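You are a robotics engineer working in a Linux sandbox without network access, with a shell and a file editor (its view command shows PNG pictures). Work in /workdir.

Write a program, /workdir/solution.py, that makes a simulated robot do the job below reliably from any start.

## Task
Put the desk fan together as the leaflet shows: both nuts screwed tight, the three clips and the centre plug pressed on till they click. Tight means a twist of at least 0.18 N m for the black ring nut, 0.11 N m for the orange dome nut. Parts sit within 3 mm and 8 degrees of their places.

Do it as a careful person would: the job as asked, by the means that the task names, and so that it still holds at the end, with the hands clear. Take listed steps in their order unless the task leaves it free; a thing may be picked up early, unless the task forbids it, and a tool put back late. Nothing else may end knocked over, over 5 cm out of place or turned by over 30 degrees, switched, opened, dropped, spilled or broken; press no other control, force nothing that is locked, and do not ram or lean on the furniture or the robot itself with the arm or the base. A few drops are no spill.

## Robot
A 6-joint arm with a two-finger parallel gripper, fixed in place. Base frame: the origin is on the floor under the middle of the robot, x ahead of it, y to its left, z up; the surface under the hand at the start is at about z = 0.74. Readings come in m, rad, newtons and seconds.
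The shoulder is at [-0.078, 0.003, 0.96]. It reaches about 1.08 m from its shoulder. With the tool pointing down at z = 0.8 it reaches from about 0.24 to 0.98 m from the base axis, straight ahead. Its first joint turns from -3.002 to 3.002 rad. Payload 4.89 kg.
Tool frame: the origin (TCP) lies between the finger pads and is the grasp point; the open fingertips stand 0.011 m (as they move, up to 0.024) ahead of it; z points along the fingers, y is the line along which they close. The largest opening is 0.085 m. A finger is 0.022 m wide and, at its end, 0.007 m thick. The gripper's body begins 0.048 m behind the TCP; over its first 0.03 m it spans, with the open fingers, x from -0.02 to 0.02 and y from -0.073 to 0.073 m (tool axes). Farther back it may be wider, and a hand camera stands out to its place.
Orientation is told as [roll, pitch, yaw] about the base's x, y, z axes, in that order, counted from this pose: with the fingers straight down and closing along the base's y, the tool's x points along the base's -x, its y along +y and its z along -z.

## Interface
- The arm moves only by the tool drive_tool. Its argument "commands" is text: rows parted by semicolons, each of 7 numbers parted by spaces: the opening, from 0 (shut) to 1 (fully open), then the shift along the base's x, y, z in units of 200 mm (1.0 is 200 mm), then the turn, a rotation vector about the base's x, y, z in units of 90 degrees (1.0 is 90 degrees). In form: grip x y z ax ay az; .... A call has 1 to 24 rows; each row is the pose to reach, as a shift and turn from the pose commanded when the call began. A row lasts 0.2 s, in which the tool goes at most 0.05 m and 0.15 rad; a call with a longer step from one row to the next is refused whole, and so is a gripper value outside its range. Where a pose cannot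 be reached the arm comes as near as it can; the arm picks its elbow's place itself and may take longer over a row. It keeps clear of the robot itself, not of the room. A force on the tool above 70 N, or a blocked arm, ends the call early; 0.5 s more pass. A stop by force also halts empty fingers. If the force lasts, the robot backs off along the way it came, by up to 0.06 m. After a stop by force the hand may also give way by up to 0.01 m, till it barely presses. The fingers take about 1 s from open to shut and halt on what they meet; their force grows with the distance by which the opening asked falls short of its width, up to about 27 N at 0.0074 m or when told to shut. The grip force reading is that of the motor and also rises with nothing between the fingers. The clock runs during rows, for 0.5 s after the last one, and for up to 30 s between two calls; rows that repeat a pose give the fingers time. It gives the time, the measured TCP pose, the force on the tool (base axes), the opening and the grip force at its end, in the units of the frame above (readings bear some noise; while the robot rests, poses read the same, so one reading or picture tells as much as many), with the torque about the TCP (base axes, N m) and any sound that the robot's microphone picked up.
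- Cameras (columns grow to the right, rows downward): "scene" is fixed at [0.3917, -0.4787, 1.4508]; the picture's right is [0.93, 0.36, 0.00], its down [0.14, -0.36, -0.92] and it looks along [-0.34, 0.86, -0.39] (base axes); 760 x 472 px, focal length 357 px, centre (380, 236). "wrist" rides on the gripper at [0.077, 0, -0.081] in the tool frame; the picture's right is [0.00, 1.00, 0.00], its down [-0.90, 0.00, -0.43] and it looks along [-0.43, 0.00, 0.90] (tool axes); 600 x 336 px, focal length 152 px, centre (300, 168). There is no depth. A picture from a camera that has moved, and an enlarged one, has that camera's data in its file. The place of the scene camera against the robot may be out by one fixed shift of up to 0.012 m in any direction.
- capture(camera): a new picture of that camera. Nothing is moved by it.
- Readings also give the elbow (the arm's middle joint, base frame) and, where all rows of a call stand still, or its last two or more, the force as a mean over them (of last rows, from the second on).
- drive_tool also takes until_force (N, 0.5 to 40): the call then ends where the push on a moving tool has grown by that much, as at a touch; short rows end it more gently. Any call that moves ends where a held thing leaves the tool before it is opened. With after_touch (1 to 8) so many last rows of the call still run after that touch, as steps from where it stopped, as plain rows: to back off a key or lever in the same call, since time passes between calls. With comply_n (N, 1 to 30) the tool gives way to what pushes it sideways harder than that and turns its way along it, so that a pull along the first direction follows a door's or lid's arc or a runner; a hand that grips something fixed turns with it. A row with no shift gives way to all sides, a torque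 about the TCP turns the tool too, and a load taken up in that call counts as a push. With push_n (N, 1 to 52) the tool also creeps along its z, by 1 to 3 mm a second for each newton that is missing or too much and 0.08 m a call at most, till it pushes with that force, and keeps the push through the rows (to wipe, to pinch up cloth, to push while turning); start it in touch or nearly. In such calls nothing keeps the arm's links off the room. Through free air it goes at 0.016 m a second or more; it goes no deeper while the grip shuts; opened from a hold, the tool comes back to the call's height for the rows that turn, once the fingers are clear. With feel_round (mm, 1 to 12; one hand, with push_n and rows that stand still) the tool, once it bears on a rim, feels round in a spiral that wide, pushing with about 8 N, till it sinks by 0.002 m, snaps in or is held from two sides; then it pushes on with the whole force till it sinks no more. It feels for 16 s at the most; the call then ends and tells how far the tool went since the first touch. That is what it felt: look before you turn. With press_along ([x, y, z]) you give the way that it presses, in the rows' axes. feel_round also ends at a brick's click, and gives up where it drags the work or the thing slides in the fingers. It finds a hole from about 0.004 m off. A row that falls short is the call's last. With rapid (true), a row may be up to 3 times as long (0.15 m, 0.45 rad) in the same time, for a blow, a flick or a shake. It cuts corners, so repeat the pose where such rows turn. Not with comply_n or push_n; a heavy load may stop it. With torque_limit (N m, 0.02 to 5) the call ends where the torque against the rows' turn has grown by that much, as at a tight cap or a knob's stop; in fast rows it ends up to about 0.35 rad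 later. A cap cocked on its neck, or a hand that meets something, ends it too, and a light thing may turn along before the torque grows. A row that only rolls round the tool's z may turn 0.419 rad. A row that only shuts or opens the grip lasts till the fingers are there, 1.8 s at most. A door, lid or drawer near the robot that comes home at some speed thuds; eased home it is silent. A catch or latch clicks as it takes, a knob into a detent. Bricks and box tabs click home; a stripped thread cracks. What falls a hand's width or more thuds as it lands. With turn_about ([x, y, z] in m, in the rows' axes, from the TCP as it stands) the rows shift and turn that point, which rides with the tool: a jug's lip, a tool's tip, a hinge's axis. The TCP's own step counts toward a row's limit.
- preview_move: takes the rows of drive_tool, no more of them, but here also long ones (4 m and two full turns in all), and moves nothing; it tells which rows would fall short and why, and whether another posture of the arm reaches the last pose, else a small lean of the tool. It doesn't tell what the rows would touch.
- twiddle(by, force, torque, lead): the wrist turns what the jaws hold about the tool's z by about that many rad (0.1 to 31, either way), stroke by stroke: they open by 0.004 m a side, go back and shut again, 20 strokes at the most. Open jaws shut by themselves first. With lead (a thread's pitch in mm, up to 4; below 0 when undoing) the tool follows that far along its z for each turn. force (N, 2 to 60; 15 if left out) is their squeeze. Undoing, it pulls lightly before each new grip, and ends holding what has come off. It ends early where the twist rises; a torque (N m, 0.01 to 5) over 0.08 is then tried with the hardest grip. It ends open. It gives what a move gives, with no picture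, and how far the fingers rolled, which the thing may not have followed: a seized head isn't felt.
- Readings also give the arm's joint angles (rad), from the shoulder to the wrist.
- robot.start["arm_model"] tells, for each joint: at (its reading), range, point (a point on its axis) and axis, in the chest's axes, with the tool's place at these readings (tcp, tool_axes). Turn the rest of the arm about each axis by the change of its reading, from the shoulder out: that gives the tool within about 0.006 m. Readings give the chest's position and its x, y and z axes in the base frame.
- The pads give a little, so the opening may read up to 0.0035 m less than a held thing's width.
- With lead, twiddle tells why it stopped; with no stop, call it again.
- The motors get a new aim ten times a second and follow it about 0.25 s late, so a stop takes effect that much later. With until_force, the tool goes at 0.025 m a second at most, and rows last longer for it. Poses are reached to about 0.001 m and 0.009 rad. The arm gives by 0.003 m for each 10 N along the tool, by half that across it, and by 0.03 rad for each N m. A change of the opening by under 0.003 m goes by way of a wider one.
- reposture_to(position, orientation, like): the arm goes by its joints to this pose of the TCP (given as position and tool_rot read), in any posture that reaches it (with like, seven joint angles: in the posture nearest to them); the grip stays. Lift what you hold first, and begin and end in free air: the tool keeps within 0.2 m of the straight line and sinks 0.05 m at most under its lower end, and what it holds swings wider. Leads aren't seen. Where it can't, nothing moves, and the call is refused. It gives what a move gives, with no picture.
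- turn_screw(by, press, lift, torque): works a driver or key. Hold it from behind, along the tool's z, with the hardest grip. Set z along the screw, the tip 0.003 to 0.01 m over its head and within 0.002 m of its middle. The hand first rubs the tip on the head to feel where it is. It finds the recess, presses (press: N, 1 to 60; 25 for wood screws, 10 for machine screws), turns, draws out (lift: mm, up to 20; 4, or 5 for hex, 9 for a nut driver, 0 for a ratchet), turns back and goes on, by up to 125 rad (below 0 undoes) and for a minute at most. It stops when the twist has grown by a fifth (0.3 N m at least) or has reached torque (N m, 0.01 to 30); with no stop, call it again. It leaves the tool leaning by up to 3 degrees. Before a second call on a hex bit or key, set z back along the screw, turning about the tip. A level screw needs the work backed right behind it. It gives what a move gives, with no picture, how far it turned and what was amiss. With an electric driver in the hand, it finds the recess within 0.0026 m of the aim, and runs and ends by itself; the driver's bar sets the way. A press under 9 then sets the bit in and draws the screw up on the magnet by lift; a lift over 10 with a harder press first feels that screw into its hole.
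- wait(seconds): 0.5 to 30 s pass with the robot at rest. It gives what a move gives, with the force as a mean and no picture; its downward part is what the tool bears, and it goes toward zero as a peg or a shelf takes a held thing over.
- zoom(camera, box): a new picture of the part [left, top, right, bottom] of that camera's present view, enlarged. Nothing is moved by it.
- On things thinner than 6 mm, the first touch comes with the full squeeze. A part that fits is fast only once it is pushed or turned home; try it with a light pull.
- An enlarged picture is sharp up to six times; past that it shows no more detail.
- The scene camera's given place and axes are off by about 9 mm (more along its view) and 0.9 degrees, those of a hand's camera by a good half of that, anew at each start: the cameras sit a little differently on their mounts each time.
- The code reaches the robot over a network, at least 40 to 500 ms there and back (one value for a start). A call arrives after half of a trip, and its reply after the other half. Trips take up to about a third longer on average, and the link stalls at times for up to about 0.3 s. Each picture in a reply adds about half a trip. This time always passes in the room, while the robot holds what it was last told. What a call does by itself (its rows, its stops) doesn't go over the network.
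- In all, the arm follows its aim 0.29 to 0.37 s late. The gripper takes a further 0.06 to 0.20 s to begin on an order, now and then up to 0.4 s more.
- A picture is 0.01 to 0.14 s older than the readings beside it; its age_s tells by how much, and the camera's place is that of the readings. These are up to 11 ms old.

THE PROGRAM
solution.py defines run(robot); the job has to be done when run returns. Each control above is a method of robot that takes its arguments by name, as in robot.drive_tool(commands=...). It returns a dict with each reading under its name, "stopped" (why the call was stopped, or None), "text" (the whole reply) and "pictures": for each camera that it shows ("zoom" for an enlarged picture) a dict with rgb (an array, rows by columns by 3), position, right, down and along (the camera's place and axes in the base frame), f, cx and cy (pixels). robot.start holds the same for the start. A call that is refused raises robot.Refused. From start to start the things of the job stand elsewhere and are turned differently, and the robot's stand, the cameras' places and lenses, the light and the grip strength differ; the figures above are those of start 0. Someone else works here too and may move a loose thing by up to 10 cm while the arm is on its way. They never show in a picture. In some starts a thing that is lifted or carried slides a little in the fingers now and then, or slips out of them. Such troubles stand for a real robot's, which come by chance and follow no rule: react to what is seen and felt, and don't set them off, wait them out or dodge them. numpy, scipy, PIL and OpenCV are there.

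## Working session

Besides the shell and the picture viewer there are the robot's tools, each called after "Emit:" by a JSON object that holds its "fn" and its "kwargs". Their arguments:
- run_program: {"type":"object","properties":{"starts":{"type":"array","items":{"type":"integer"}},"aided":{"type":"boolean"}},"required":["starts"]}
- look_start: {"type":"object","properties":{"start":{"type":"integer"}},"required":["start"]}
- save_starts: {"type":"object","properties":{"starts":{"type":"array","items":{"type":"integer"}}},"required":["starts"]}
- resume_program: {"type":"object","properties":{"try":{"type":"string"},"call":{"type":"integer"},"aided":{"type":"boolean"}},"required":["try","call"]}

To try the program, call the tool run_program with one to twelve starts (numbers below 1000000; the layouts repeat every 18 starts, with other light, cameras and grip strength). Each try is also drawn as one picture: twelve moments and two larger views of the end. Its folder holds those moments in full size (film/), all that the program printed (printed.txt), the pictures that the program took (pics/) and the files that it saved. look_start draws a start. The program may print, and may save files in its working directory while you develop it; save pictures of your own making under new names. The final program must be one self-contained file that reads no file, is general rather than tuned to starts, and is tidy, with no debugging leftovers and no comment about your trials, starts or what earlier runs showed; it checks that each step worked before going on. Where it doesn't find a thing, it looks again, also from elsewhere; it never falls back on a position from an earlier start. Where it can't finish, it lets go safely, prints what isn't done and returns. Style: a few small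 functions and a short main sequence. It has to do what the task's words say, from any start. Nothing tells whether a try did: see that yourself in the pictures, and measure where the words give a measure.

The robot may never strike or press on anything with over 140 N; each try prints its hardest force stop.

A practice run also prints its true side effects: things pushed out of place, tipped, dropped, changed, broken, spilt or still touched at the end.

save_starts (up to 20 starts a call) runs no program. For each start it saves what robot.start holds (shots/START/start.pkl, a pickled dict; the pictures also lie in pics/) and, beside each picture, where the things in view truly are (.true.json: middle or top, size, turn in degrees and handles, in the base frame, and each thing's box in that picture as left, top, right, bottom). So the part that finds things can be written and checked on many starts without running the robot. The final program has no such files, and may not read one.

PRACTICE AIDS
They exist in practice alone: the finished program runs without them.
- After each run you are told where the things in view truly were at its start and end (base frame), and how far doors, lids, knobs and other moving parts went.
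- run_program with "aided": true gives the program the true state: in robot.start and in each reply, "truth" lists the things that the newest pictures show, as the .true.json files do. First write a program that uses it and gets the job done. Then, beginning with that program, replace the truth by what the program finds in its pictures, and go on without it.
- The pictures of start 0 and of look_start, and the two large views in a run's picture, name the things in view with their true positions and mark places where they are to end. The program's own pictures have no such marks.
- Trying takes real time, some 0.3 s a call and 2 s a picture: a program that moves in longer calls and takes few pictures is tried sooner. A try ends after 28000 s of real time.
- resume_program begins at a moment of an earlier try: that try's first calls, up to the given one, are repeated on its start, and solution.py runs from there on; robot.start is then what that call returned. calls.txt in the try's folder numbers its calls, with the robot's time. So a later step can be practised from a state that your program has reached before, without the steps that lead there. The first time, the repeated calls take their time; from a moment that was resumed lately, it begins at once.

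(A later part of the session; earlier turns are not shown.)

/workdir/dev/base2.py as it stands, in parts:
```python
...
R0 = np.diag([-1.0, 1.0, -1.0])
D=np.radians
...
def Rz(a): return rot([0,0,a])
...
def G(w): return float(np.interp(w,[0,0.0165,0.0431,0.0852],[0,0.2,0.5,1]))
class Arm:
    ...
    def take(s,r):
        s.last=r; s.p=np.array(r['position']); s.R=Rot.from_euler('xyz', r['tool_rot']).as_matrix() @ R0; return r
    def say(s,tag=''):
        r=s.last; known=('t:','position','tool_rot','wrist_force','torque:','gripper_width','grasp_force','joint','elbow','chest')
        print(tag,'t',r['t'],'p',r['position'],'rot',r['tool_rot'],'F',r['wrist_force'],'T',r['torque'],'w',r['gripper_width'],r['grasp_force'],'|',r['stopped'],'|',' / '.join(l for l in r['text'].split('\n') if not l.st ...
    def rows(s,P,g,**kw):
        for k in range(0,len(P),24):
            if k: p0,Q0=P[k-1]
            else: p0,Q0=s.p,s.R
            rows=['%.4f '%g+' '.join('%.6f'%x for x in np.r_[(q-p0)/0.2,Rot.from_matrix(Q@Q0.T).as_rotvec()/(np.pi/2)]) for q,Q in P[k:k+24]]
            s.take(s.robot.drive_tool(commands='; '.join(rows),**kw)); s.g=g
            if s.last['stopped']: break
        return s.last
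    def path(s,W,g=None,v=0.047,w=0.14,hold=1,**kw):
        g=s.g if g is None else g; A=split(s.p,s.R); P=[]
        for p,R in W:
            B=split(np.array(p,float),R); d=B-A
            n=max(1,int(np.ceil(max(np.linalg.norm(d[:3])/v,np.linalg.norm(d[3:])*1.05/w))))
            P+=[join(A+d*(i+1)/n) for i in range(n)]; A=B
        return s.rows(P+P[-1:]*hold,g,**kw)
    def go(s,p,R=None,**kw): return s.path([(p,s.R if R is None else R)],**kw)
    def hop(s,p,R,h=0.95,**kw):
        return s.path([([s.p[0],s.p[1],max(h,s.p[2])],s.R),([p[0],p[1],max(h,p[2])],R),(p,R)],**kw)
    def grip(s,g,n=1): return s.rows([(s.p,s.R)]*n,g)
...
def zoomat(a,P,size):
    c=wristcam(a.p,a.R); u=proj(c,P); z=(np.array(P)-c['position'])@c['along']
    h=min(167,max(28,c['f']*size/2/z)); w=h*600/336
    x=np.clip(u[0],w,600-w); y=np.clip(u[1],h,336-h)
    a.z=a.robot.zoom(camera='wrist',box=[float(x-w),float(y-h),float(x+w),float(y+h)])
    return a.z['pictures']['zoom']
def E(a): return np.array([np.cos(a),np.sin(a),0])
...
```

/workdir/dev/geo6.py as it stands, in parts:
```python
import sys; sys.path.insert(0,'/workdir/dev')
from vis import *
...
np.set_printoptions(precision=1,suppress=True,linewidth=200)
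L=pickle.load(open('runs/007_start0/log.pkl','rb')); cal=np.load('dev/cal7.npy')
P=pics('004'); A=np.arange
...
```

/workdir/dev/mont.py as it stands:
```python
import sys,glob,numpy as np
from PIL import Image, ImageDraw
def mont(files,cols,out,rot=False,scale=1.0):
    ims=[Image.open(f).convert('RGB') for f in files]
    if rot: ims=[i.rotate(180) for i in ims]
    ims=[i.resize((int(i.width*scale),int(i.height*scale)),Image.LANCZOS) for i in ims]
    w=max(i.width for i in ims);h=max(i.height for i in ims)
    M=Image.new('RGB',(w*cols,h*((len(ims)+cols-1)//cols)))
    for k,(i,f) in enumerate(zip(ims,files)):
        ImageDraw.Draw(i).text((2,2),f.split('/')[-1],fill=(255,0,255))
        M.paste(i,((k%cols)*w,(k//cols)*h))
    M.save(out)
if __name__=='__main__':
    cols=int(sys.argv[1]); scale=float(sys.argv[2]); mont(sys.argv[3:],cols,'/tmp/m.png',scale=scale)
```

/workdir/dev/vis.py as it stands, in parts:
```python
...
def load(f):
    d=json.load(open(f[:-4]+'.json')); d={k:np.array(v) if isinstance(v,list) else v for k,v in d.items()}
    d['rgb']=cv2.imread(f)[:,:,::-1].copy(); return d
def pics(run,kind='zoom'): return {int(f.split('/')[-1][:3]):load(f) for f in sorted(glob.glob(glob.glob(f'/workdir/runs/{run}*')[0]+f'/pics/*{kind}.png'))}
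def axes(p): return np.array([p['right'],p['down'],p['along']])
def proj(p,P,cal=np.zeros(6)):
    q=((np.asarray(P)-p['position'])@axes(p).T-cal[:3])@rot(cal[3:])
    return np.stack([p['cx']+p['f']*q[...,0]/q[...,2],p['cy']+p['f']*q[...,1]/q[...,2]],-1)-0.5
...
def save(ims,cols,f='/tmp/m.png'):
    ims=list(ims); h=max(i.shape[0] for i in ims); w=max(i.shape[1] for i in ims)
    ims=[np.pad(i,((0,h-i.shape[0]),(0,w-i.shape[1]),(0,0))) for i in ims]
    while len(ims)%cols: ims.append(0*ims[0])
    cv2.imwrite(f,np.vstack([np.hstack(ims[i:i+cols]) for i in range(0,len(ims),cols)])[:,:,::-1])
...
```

Emit:
{"fn": "run_program", "kwargs": {"starts": [0], "aided": true}}

```text
start 0: the program ran to its end; ended at 37 s after 30 calls; force stops 0; side effects: none; picture: runs/009_start0/film.png
truly, at the start (base frame, m): back guard middle [0.038, 0.662, 0.779], turned 20.0 degrees; blue rotor middle [-0.176, 0.542, 0.765], turned -165.0 degrees; front guard middle [0.475, 0.646, 0.774], turned 91.0 degrees; black ring nut middle [0.167, 0.483, 0.759], turned -120.0 degrees; orange dome nut middle [0.497, 0.417, 0.748], turned 96.0 degrees; teal stud clip middle [0.632, 0.492, 0.76], turned -63.0 degrees; teal centre plug middle [0.52, 0.493, 0.763], turned -108.0 degrees
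truly, at the end (base frame, m): back guard middle [0.038, 0.662, 0.779], turned 20.0 degrees; blue rotor middle [-0.176, 0.542, 0.765], turned -165.0 degrees; front guard middle [0.475, 0.646, 0.774], turned 91.0 degrees; black ring nut middle [0.167, 0.483, 0.759], turned -120.0 degrees; orange dome nut middle [0.497, 0.417, 0.748], turned 96.0 degrees; teal stud clip middle [0.637, 0.654, 0.76], turned -120.0 degrees; teal stud clip middle [0.355, 0.644, 0.76], turned 105.0 degrees; teal stud clip middle [0.632, 0.492, 0.76], turned -63.0 degrees; teal centre plug middle [0.52, 0.493, 0.763], turned -108.0 degrees; fan body middle [0.25, 0.635, 0.812], turned 0.0 degrees; fan kit board middle [0.25, 0.62, 0.772], turned 0.0 degrees; fan leaflet middle [0.25, 0.897, 0.873], turned 0.0 degrees
[0. 0. 0.] 1 [-2.  -0.8 -1.4] [-4.  2.  0.]
[0. 0. 0.] 1 [-2.  -0.8 -1.4] [-4.  2.  0.]
[0.3 0.  0. ] 1 [-1.1 -0.3 -1.3] [-4.  2.  0.]
[0.3 0.  0. ] 1 [-0.9 -0.3 -0.3] [-4.  2.  0.]
[0.3 0.  0. ] 1 [ 0.   0.  -0.1] [-4.  2.  0.]
[1. 0. 0.] 1 [ 0.9 -0.5 -0.2] [-4.  4.  0.]
[1. 0. 0.] 1 [ 2.  -0.1 -0.2] [-4.  2.  0.]
[-0.3  0.   0. ] 1 [ 1.9 -0.2 -0.2] [-4.  2.  0.]
[-0.3  0.   0. ] 1 [ 1.9 -0.2 -0.2] [-4.  2.  0.]
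[-0.3  0.   0. ] 1 [ 1.1 -0.7  0.1] [-4.  2.  0.]
[-1.  0.  0.] 1 [ 1.1 -0.7  0.1] [-4.  2.  0.]
[-1.  0.  0.] 1 [ 0.2 -1.   0.2] [-4.  2.  0.]
[0.  0.5 0. ] 1 [-0.2  0.1  0.3] [-4.  4.  0.]
[0.  0.5 0. ] 1 [-0.2  0.1  0.3] [-4.  2.  0.]
[0.  0.5 0. ] 1 [ 0.2  1.4 -0.1] [-4.  4.  0.]
[ 0.  -0.5  0. ] 1 [-0.5  0.9  0.1] [-4.  2.  0.]
[ 0.  -0.5  0. ] 1 [-0.3 -0.1  0.2] [-4.  2.  0.]
[ 0.  -0.5  0. ] 1 [-0.3 -0.1  0.2] [-4.  2.  0.]
[ 0.  0. -2.] 1 [-0.3 -0.3 -2.5] [-4.  4.  0.]
[ 0.  0. -2.] 1 [-0.4  0.  -4.7] [-4.  4.  0.]
[ 0.  0. -2.] 1 [-1.5 -0.6 -6.5] [-4.  2.  0.]
[ 0.  0. -2.] 1 [-1.2 -0.4 -8.8] [-4.  4.  0.]
[0. 0. 2.] 1 [-1.2 -0.6 -6.5] [-4.  2.  0.]
[0. 0. 2.] 1 [-1.4 -0.6 -4.6] [-4.  2.  0.]
[  0.   0. -20.] 5 [ -0.2   0.  -23.4] [-4.  4.  0.]
[0. 0. 0.] 1 [ -0.1   0.  -23.5] [-4.  2.  0.]
[ 0.  0. 20.] 5 [-0.3 -0.1 -4.4] [-4.  2.  0.]
[  0.   0. -20.] 5 [  0.    0.1 -23.9] [-4.  2.  0.]
[  0.   0. -10.] 10 [ -1.   -0.4 -34.2] [-4.  4.  0.]
```

```bash
cd /workdir; d=$(ls -d runs/* | tail -1); cat $d/printed.txt
```

```text
[0. 0. 0.] 1 [-2.  -0.8 -1.4] [-4.  2.  0.]
[0. 0. 0.] 1 [-2.  -0.8 -1.4] [-4.  2.  0.]
[0.3 0.  0. ] 1 [-1.1 -0.3 -1.3] [-4.  2.  0.]
[0.3 0.  0. ] 1 [-0.9 -0.3 -0.3] [-4.  2.  0.]
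[0.3 0.  0. ] 1 [ 0.   0.  -0.1] [-4.  2.  0.]
[1. 0. 0.] 1 [ 0.9 -0.5 -0.2] [-4.  4.  0.]
[1. 0. 0.] 1 [ 2.  -0.1 -0.2] [-4.  2.  0.]
[-0.3  0.   0. ] 1 [ 1.9 -0.2 -0.2] [-4.  2.  0.]
[-0.3  0.   0. ] 1 [ 1.9 -0.2 -0.2] [-4.  2.  0.]
[-0.3  0.   0. ] 1 [ 1.1 -0.7  0.1] [-4.  2.  0.]
[-1.  0.  0.] 1 [ 1.1 -0.7  0.1] [-4.  2.  0.]
[-1.  0.  0.] 1 [ 0.2 -1.   0.2] [-4.  2.  0.]
[0.  0.5 0. ] 1 [-0.2  0.1  0.3] [-4.  4.  0.]
[0.  0.5 0. ] 1 [-0.2  0.1  0.3] [-4.  2.  0.]
[0.  0.5 0. ] 1 [ 0.2  1.4 -0.1] [-4.  4.  0.]
[ 0.  -0.5  0. ] 1 [-0.5  0.9  0.1] [-4.  2.  0.]
[ 0.  -0.5  0. ] 1 [-0.3 -0.1  0.2] [-4.  2.  0.]
[ 0.  -0.5  0. ] 1 [-0.3 -0.1  0.2] [-4.  2.  0.]
[ 0.  0. -2.] 1 [-0.3 -0.3 -2.5] [-4.  4.  0.]
[ 0.  0. -2.] 1 [-0.4  0.  -4.7] [-4.  4.  0.]
[ 0.  0. -2.] 1 [-1.5 -0.6 -6.5] [-4.  2.  0.]
[ 0.  0. -2.] 1 [-1.2 -0.4 -8.8] [-4.  4.  0.]
[0. 0. 2.] 1 [-1.2 -0.6 -6.5] [-4.  2.  0.]
[0. 0. 2.] 1 [-1.4 -0.6 -4.6] [-4.  2.  0.]
[  0.   0. -20.] 5 [ -0.2   0.  -23.4] [-4.  4.  0.]
[0. 0. 0.] 1 [ -0.1   0.  -23.5] [-4.  2.  0.]
[ 0.  0. 20.] 5 [-0.3 -0.1 -4.4] [-4.  2.  0.]
[  0.   0. -20.] 5 [  0.    0.1 -23.9] [-4.  2.  0.]
[  0.   0. -10.] 10 [ -1.   -0.4 -34.2] [-4.  4.  0.]
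```

```bash
cd /workdir
cat >> dev/base2.py <<'EOF'
def TIP(w): return float(np.interp(w,[0,0.02,0.043,0.065,0.085],[0.0238,0.0238,0.0221,0.018,0.011]))
def settle(a,p,R,tol=0.0005,n=4):
    for i in range(n):
        e=p-a.p
        if np.linalg.norm(e[:2])<tol and abs(e[2])<2*tol: break
        a.rows([(a.p+0.7*e,a.R)],a.g)
    print('  settle',i,(p-a.p)*1e3)
def pick(a,c,ztip,w,yaw,extra=0.014,h=0.9):
    R=Rz(yaw)@R0; p=np.array([c[0],c[1],ztip+TIP(w)])
    a.hop(p+Z*0.015,R,h=h,g=G(w+extra),hold=0); a.go(p,R,hold=0); settle(a,p,R)
    a.grip(0); a.say('closed'); return a.p-[c[0],c[1],0],a.R
def down(a,dz,v=0.002,**kw):
    a.rows([(a.p-Z*dz*(i+1)/n,a.R) for n in [int(np.ceil(dz/v))] for i in range(n)],a.g,**kw); a.say('down')
EOF
cat dev/base2.py > solution.py; cat >> solution.py <<'EOF'
def run(robot):
    a=Arm(robot)
    B=np.array([0.03516,0.66978,0]); ga=D(50.2-120-40)
    off,R=pick(a,B+0.0839*E(ga),0.792-0.0095,0.003,ga-np.pi/2,h=0.87)
    turn=D(-90)-D(50.2-120)
    R2=Rz(turn)@R; p2=M+0.0839*E(ga+turn)+Rz(turn)@off+Z*(0.814-0.752)
    a.hop(p2+Z*0.075,R2,h=p2[2]+0.075,v=0.025); a.say('over')
    a.go(p2+Z*0.019,R2,v=0.02,hold=0); settle(a,p2+Z*0.019,R2); a.say('near'); zoomat(a,M+Z*0.84,0.1)
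    down(a,0.021,until_force=6); print(p2)
    zoomat(a,M+Z*0.84,0.1)
    a.grip(G(0.016)); a.say('open'); a.go(a.p+Z*0.05); zoomat(a,M+Z*0.84,0.1)
    off,R=pick(a,(0.16728,0.48293),0.757,0.043,D(60),h=0.91)
    a.go(a.p+Z*0.02); zoomat(a,a.p-Z*0.02,0.06)
    p2=M+off+Z*(0.817-0.752)
    a.hop(p2+Z*0.07,R,h=p2[2]+0.07,v=0.03); a.say('over')
    a.go(p2+Z*0.015,R,v=0.02,hold=0); settle(a,p2+Z*0.015,R); a.say('near'); zoomat(a,a.p-Z*0.02,0.06)
    down(a,0.012,v=0.001,until_force=5); print(p2); zoomat(a,a.p-Z*0.02,0.06)
    a.take(robot.twiddle(by=6.3,force=15,torque=0.25,lead=2)); a.say('twiddle'); zoomat(a,a.p-Z*0.02,0.06)
EOF
```

```text
(no output)
```

Emit:
{"fn": "run_program", "kwargs": {"starts": [0], "aided": true}}

```text
start 0: the program ran to its end; ended at 76 s after 32 calls; force stops 0; side effects: none; picture: runs/010_start0/film.png
truly, at the start (base frame, m): back guard middle [0.038, 0.662, 0.779], turned 20.0 degrees; blue rotor middle [-0.176, 0.542, 0.765], turned -165.0 degrees; front guard middle [0.475, 0.646, 0.774], turned 91.0 degrees; black ring nut middle [0.167, 0.483, 0.759], turned -120.0 degrees; orange dome nut middle [0.497, 0.417, 0.748], turned 96.0 degrees; teal stud clip middle [0.632, 0.492, 0.76], turned -63.0 degrees; teal centre plug middle [0.52, 0.493, 0.763], turned -108.0 degrees
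truly, at the end (base frame, m): back guard middle [0.248, 0.577, 0.848], turned -14.0 degrees; blue rotor middle [-0.176, 0.542, 0.765], turned -165.0 degrees; front guard middle [0.475, 0.646, 0.774], turned 91.0 degrees; black ring nut middle [0.251, 0.585, 0.831], turned -121.0 degrees; orange dome nut middle [0.497, 0.417, 0.748], turned 96.0 degrees; teal stud clip middle [0.355, 0.644, 0.76], turned 105.0 degrees; teal stud clip middle [0.632, 0.492, 0.76], turned -63.0 degrees; teal centre plug middle [0.52, 0.493, 0.763], turned -108.0 degrees; fan body middle [0.251, 0.635, 0.812], turned 0.0 degrees; fan kit board middle [0.25, 0.62, 0.772], turned 0.0 degrees; fan leaflet middle [0.25, 0.897, 0.873], turned 0.0 degrees
  settle 1 [-0.2601 -0.3599  0.    ]
closed t 9.7 p [0.0069, 0.5912, 0.8063] rot [0.004, -0.004, 2.796] F [1.4, 0.4, -0.9] T [0.02, -0.01, 0.02] w 0.003 22.1 | None | mean force: [-0.23, -0.05, 0.02]
over t 13.9 p [0.1989, 0.5201, 0.9447] rot [0.004, -0.007, 2.444] F [-0.4, -0.7, -1.4] T [-0.04, 0.04, -0.01] w 0.0031 22.2 | None | mean force: [0.44, -0.09, -0.63]
  settle 3 [-0.5553 -0.1887  0.1   ]
near t 19.2 p [0.1969, 0.5212, 0.8872] rot [-0.002, -0.002, 2.443] F [-0.3, 0.3, 0.8] T [-0.04, 0.03, 0.01] w 0.0026 21.9 | None | 
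down t 22.4 p [0.1962, 0.5202, 0.8672] rot [-0.003, 0.002, 2.438] F [-0.3, -2.2, 2.8] T [0.01, -0.05, -0.14] w 0.0039 23.4 | None | 
[0.1963 0.521  0.8683]
open t 24.9 p [0.1962, 0.5201, 0.8675] rot [-0.005, 0.002, 2.438] F [-0.6, -0.5, -0.9] T [0.01, -0.02, -0.01] w 0.0168 0.1 | None | mean force: [0.07, -0.18, 0.25]
  settle 0 [-0.22 -0.07  0.6 ]
closed t 33.8 p [0.1674, 0.4833, 0.7789] rot [-0.002, -0.005, 1.044] F [0.6, -0.5, -0.5] T [-0.02, 0.03, -0.04] w 0.0424 27.1 | None | mean force: [0.15, -0.04, -0.12]
over t 38.2 p [0.249, 0.5851, 0.9124] rot [-0.002, -0.005, 1.044] F [1.2, 1.3, -0.2] T [-0.02, -0.01, -0.03] w 0.0424 26.8 | None | mean force: [0.35, 0.82, -0.15]
  settle 3 [0.42 0.57 0.5 ]
near t 43.4 p [0.2497, 0.5848, 0.8584] rot [-0.002, -0.005, 1.044] F [0.5, 0.0, -0.3] T [0.01, 0.01, -0.01] w 0.0424 26.5 | None | 
down t 45.3 p [0.2501, 0.585, 0.8584] rot [-0.002, -0.005, 1.044] F [-0.1, -0.6, -0.3] T [0.0, 0.03, 0.02] w 0.0424 26.6 | stopped in row 5: the force on the tool changed by as much as was asked; the commanded pose now lies on the row's line, as far along as the tool got | stopped in row 5: the force on the tool changed by as much as was asked; the commanded pose now lies on the row's line, as far along as the tool got
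[0.2501 0.5854 0.8439]
twiddle t 75.8 p [0.2498, 0.5841, 0.8576] rot [-0.002, -0.01, 1.028] F [-0.6, -0.9, 0.1] T [-0.03, 0.0, 0.02] w 0.0634 0.1 | None | mean force: [-0.2, 0.45, 0.06] / fingers rolled: 6.301 / strokes: 4
```

```bash
cd /workdir; d=$(ls -d runs/* | tail -1); python3 dev/mont.py 3 0.8 $d/pics/*zoom.png; cut -c1-420 $d/printed.txt; tail -3 $d/calls.txt
```

```text
  settle 1 [-0.2601 -0.3599  0.    ]
closed t 9.7 p [0.0069, 0.5912, 0.8063] rot [0.004, -0.004, 2.796] F [1.4, 0.4, -0.9] T [0.02, -0.01, 0.02] w 0.003 22.1 | None | mean force: [-0.23, -0.05, 0.02]
over t 13.9 p [0.1989, 0.5201, 0.9447] rot [0.004, -0.007, 2.444] F [-0.4, -0.7, -1.4] T [-0.04, 0.04, -0.01] w 0.0031 22.2 | None | mean force: [0.44, -0.09, -0.63]
  settle 3 [-0.5553 -0.1887  0.1   ]
near t 19.2 p [0.1969, 0.5212, 0.8872] rot [-0.002, -0.002, 2.443] F [-0.3, 0.3, 0.8] T [-0.04, 0.03, 0.01] w 0.0026 21.9 | None | 
down t 22.4 p [0.1962, 0.5202, 0.8672] rot [-0.003, 0.002, 2.438] F [-0.3, -2.2, 2.8] T [0.01, -0.05, -0.14] w 0.0039 23.4 | None | 
[0.1963 0.521  0.8683]
open t 24.9 p [0.1962, 0.5201, 0.8675] rot [-0.005, 0.002, 2.438] F [-0.6, -0.5, -0.9] T [0.01, -0.02, -0.01] w 0.0168 0.1 | None | mean force: [0.07, -0.18, 0.25]
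  settle 0 [-0.22 -0.07  0.6 ]
closed t 33.8 p [0.1674, 0.4833, 0.7789] rot [-0.002, -0.005, 1.044] F [0.6, -0.5, -0.5] T [-0.02, 0.03, -0.04] w 0.0424 27.1 | None | mean force: [0.15, -0.04, -0.12]
over t 38.2 p [0.249, 0.5851, 0.9124] rot [-0.002, -0.005, 1.044] F [1.2, 1.3, -0.2] T [-0.02, -0.01, -0.03] w 0.0424 26.8 | None | mean force: [0.35, 0.82, -0.15]
  settle 3 [0.42 0.57 0.5 ]
near t 43.4 p [0.2497, 0.5848, 0.8584] rot [-0.002, -0.005, 1.044] F [0.5, 0.0, -0.3] T [0.01, 0.01, -0.01] w 0.0424 26.5 | None | 
down t 45.3 p [0.2501, 0.585, 0.8584] rot [-0.002, -0.005, 1.044] F [-0.1, -0.6, -0.3] T [0.0, 0.03, 0.02] w 0.0424 26.6 | stopped in row 5: the force on the tool changed by as much as was asked; the commanded pose now lies on the row's line, as far along as the tool got | stopped in row 5: the force on the tool changed by as much as was asked; the commanded pose now lies on the row's line, as far along as the tool g
[0.2501 0.5854 0.8439]
twiddle t 75.8 p [0.2498, 0.5841, 0.8576] rot [-0.002, -0.01, 1.028] F [-0.6, -0.9, 0.1] T [-0.03, 0.0, 0.02] w 0.0634 0.1 | None | mean force: [-0.2, 0.45, 0.06] / fingers rolled: 6.301 / strokes: 4
30 45.5 s zoom
31 75.8 s twiddle
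32 76.0 s zoom
```

View /tmp/m.png

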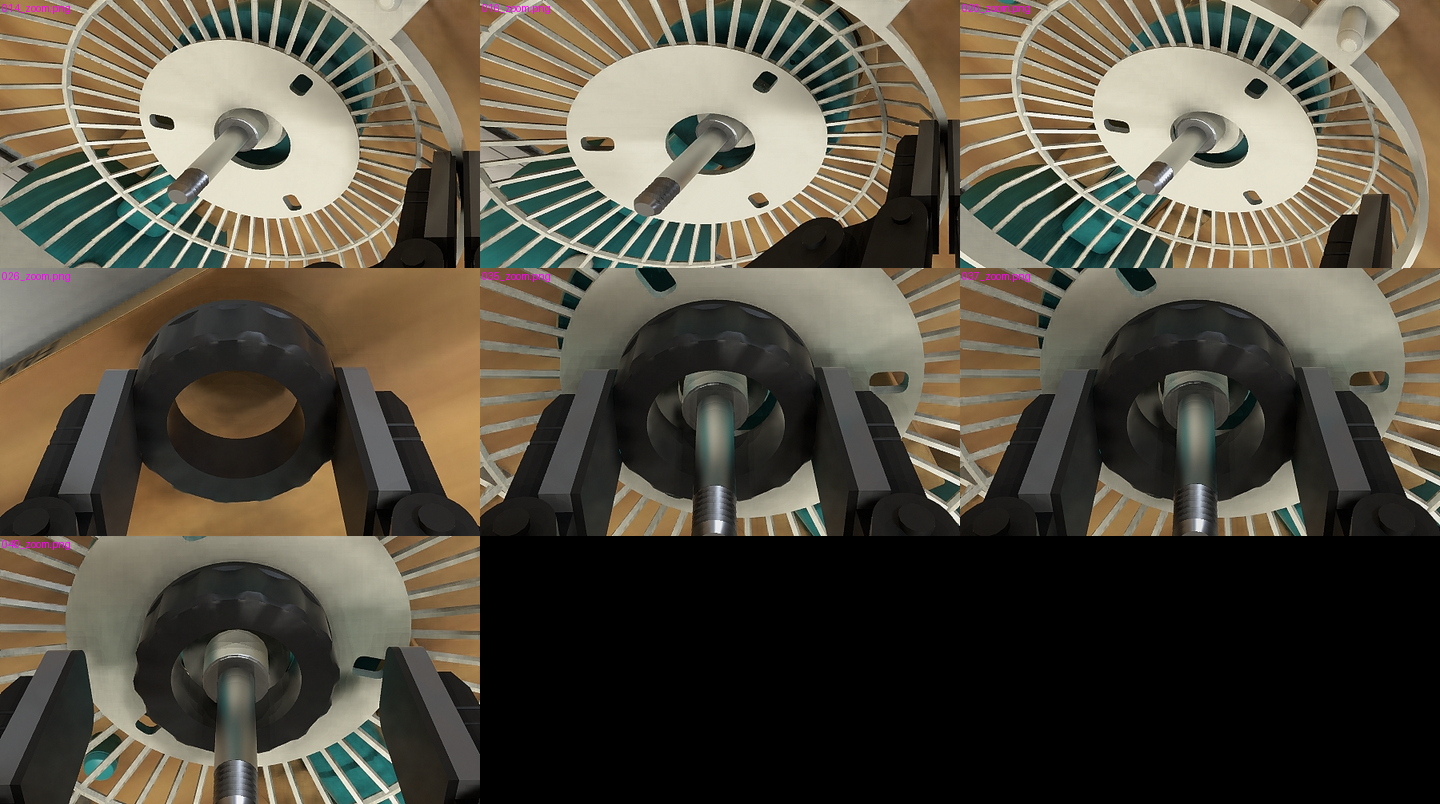

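```bash
cd /workdir
cat > dev/geo7.py <<'EOF'
import sys; sys.path.insert(0,'/workdir/dev')
from vis import *
import pickle
L=pickle.load(open('runs/007_start0/log.pkl','rb')); cal=np.load('dev/cal7.npy'); P=pics('004')
def rect(p,c,ang,z,r0,half=15,k=14):
    g=np.arange(-half*k,half*k)/k*1e-3; X,Y=np.meshgrid(g+r0*1e-3,-g); a=np.radians(ang)
    W=np.stack([c[0]+X*np.cos(a)-Y*np.sin(a),c[1]+X*np.sin(a)+Y*np.cos(a),0*X+z],-1); U=proj(p,W,cal).astype(np.float32)
    im=cv2.remap(p['rgb'],U[...,0],U[...,1],cv2.INTER_CUBIC)
    for i in range(0,2*half+1,5):
        j=min(i*k,len(im)-1); im[j,::3]=(255,0,255); im[::3,j]=(255,0,255); cv2.putText(im,str(r0-half+i),(j+2,12),0,0.4,(0,0,0))
    return im
B=(0.03516,0.66978);F=(0.46626,0.64581)
save([rect(P[20],B,-69.8,0.755,35),rect(L['back'][1],B,170.2,0.792,95),rect(P[43],F,0.5,0.756,95),rect(L['front'][2],F,120.5,0.756,95),
 rect(L['motor'][8],(0.25,0.585),90,0.804,65,30,7),rect(L['motor'][8],(0.25,0.585),-90,0.816,35),rect(L['motor'][5],(0.25,0.585),90,0.804,65,30,7),rect(L['motor'][4],(0.25,0.585),90,0.804,65,30,7)],4)
for s in range(0,18,3):
    d=pickle.load(open(f'shots/{s}/start.pkl','rb')); p=d['pictures']['wrist']; R=Rot.from_euler('xyz',d['tool_rot']).as_matrix()@np.diag([-1.,1,-1])
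    print(((p['position']-d['position'])@R).round(4),(axes(p)@R).round(4).tolist())
EOF
python3 dev/geo7.py
```

```text
[ 0.0767 -0.0002 -0.0812] [[-0.0008, 1.0, -0.0004], [-0.9031, -0.001, -0.4294], [-0.4294, 0.0001, 0.9031]]
[ 0.0771  0.0002 -0.0814] [[-0.0008, 1.0, 0.0002], [-0.9031, -0.0006, -0.4296], [-0.4296, -0.0006, 0.9031]]
[ 0.0774 -0.0001 -0.0813] [[0.0008, 1.0, 0.0005], [-0.9028, 0.001, -0.4301], [-0.4301, -0.0002, 0.9028]]
[ 0.0769  0.0004 -0.0812] [[-0.0006, 1.0, -0.0014], [-0.9031, -0.0011, -0.4293], [-0.4293, 0.0011, 0.9031]]
[ 0.0769 -0.0001 -0.0816] [[0.0006, 1.0, 0.0004], [-0.9024, 0.0007, -0.431], [-0.431, -0.0001, 0.9024]]
[ 0.0773  0.0001 -0.0815] [[0.0007, 1.0, 0.0012], [-0.902, 0.0011, -0.4319], [-0.4319, -0.0008, 0.902]]
```

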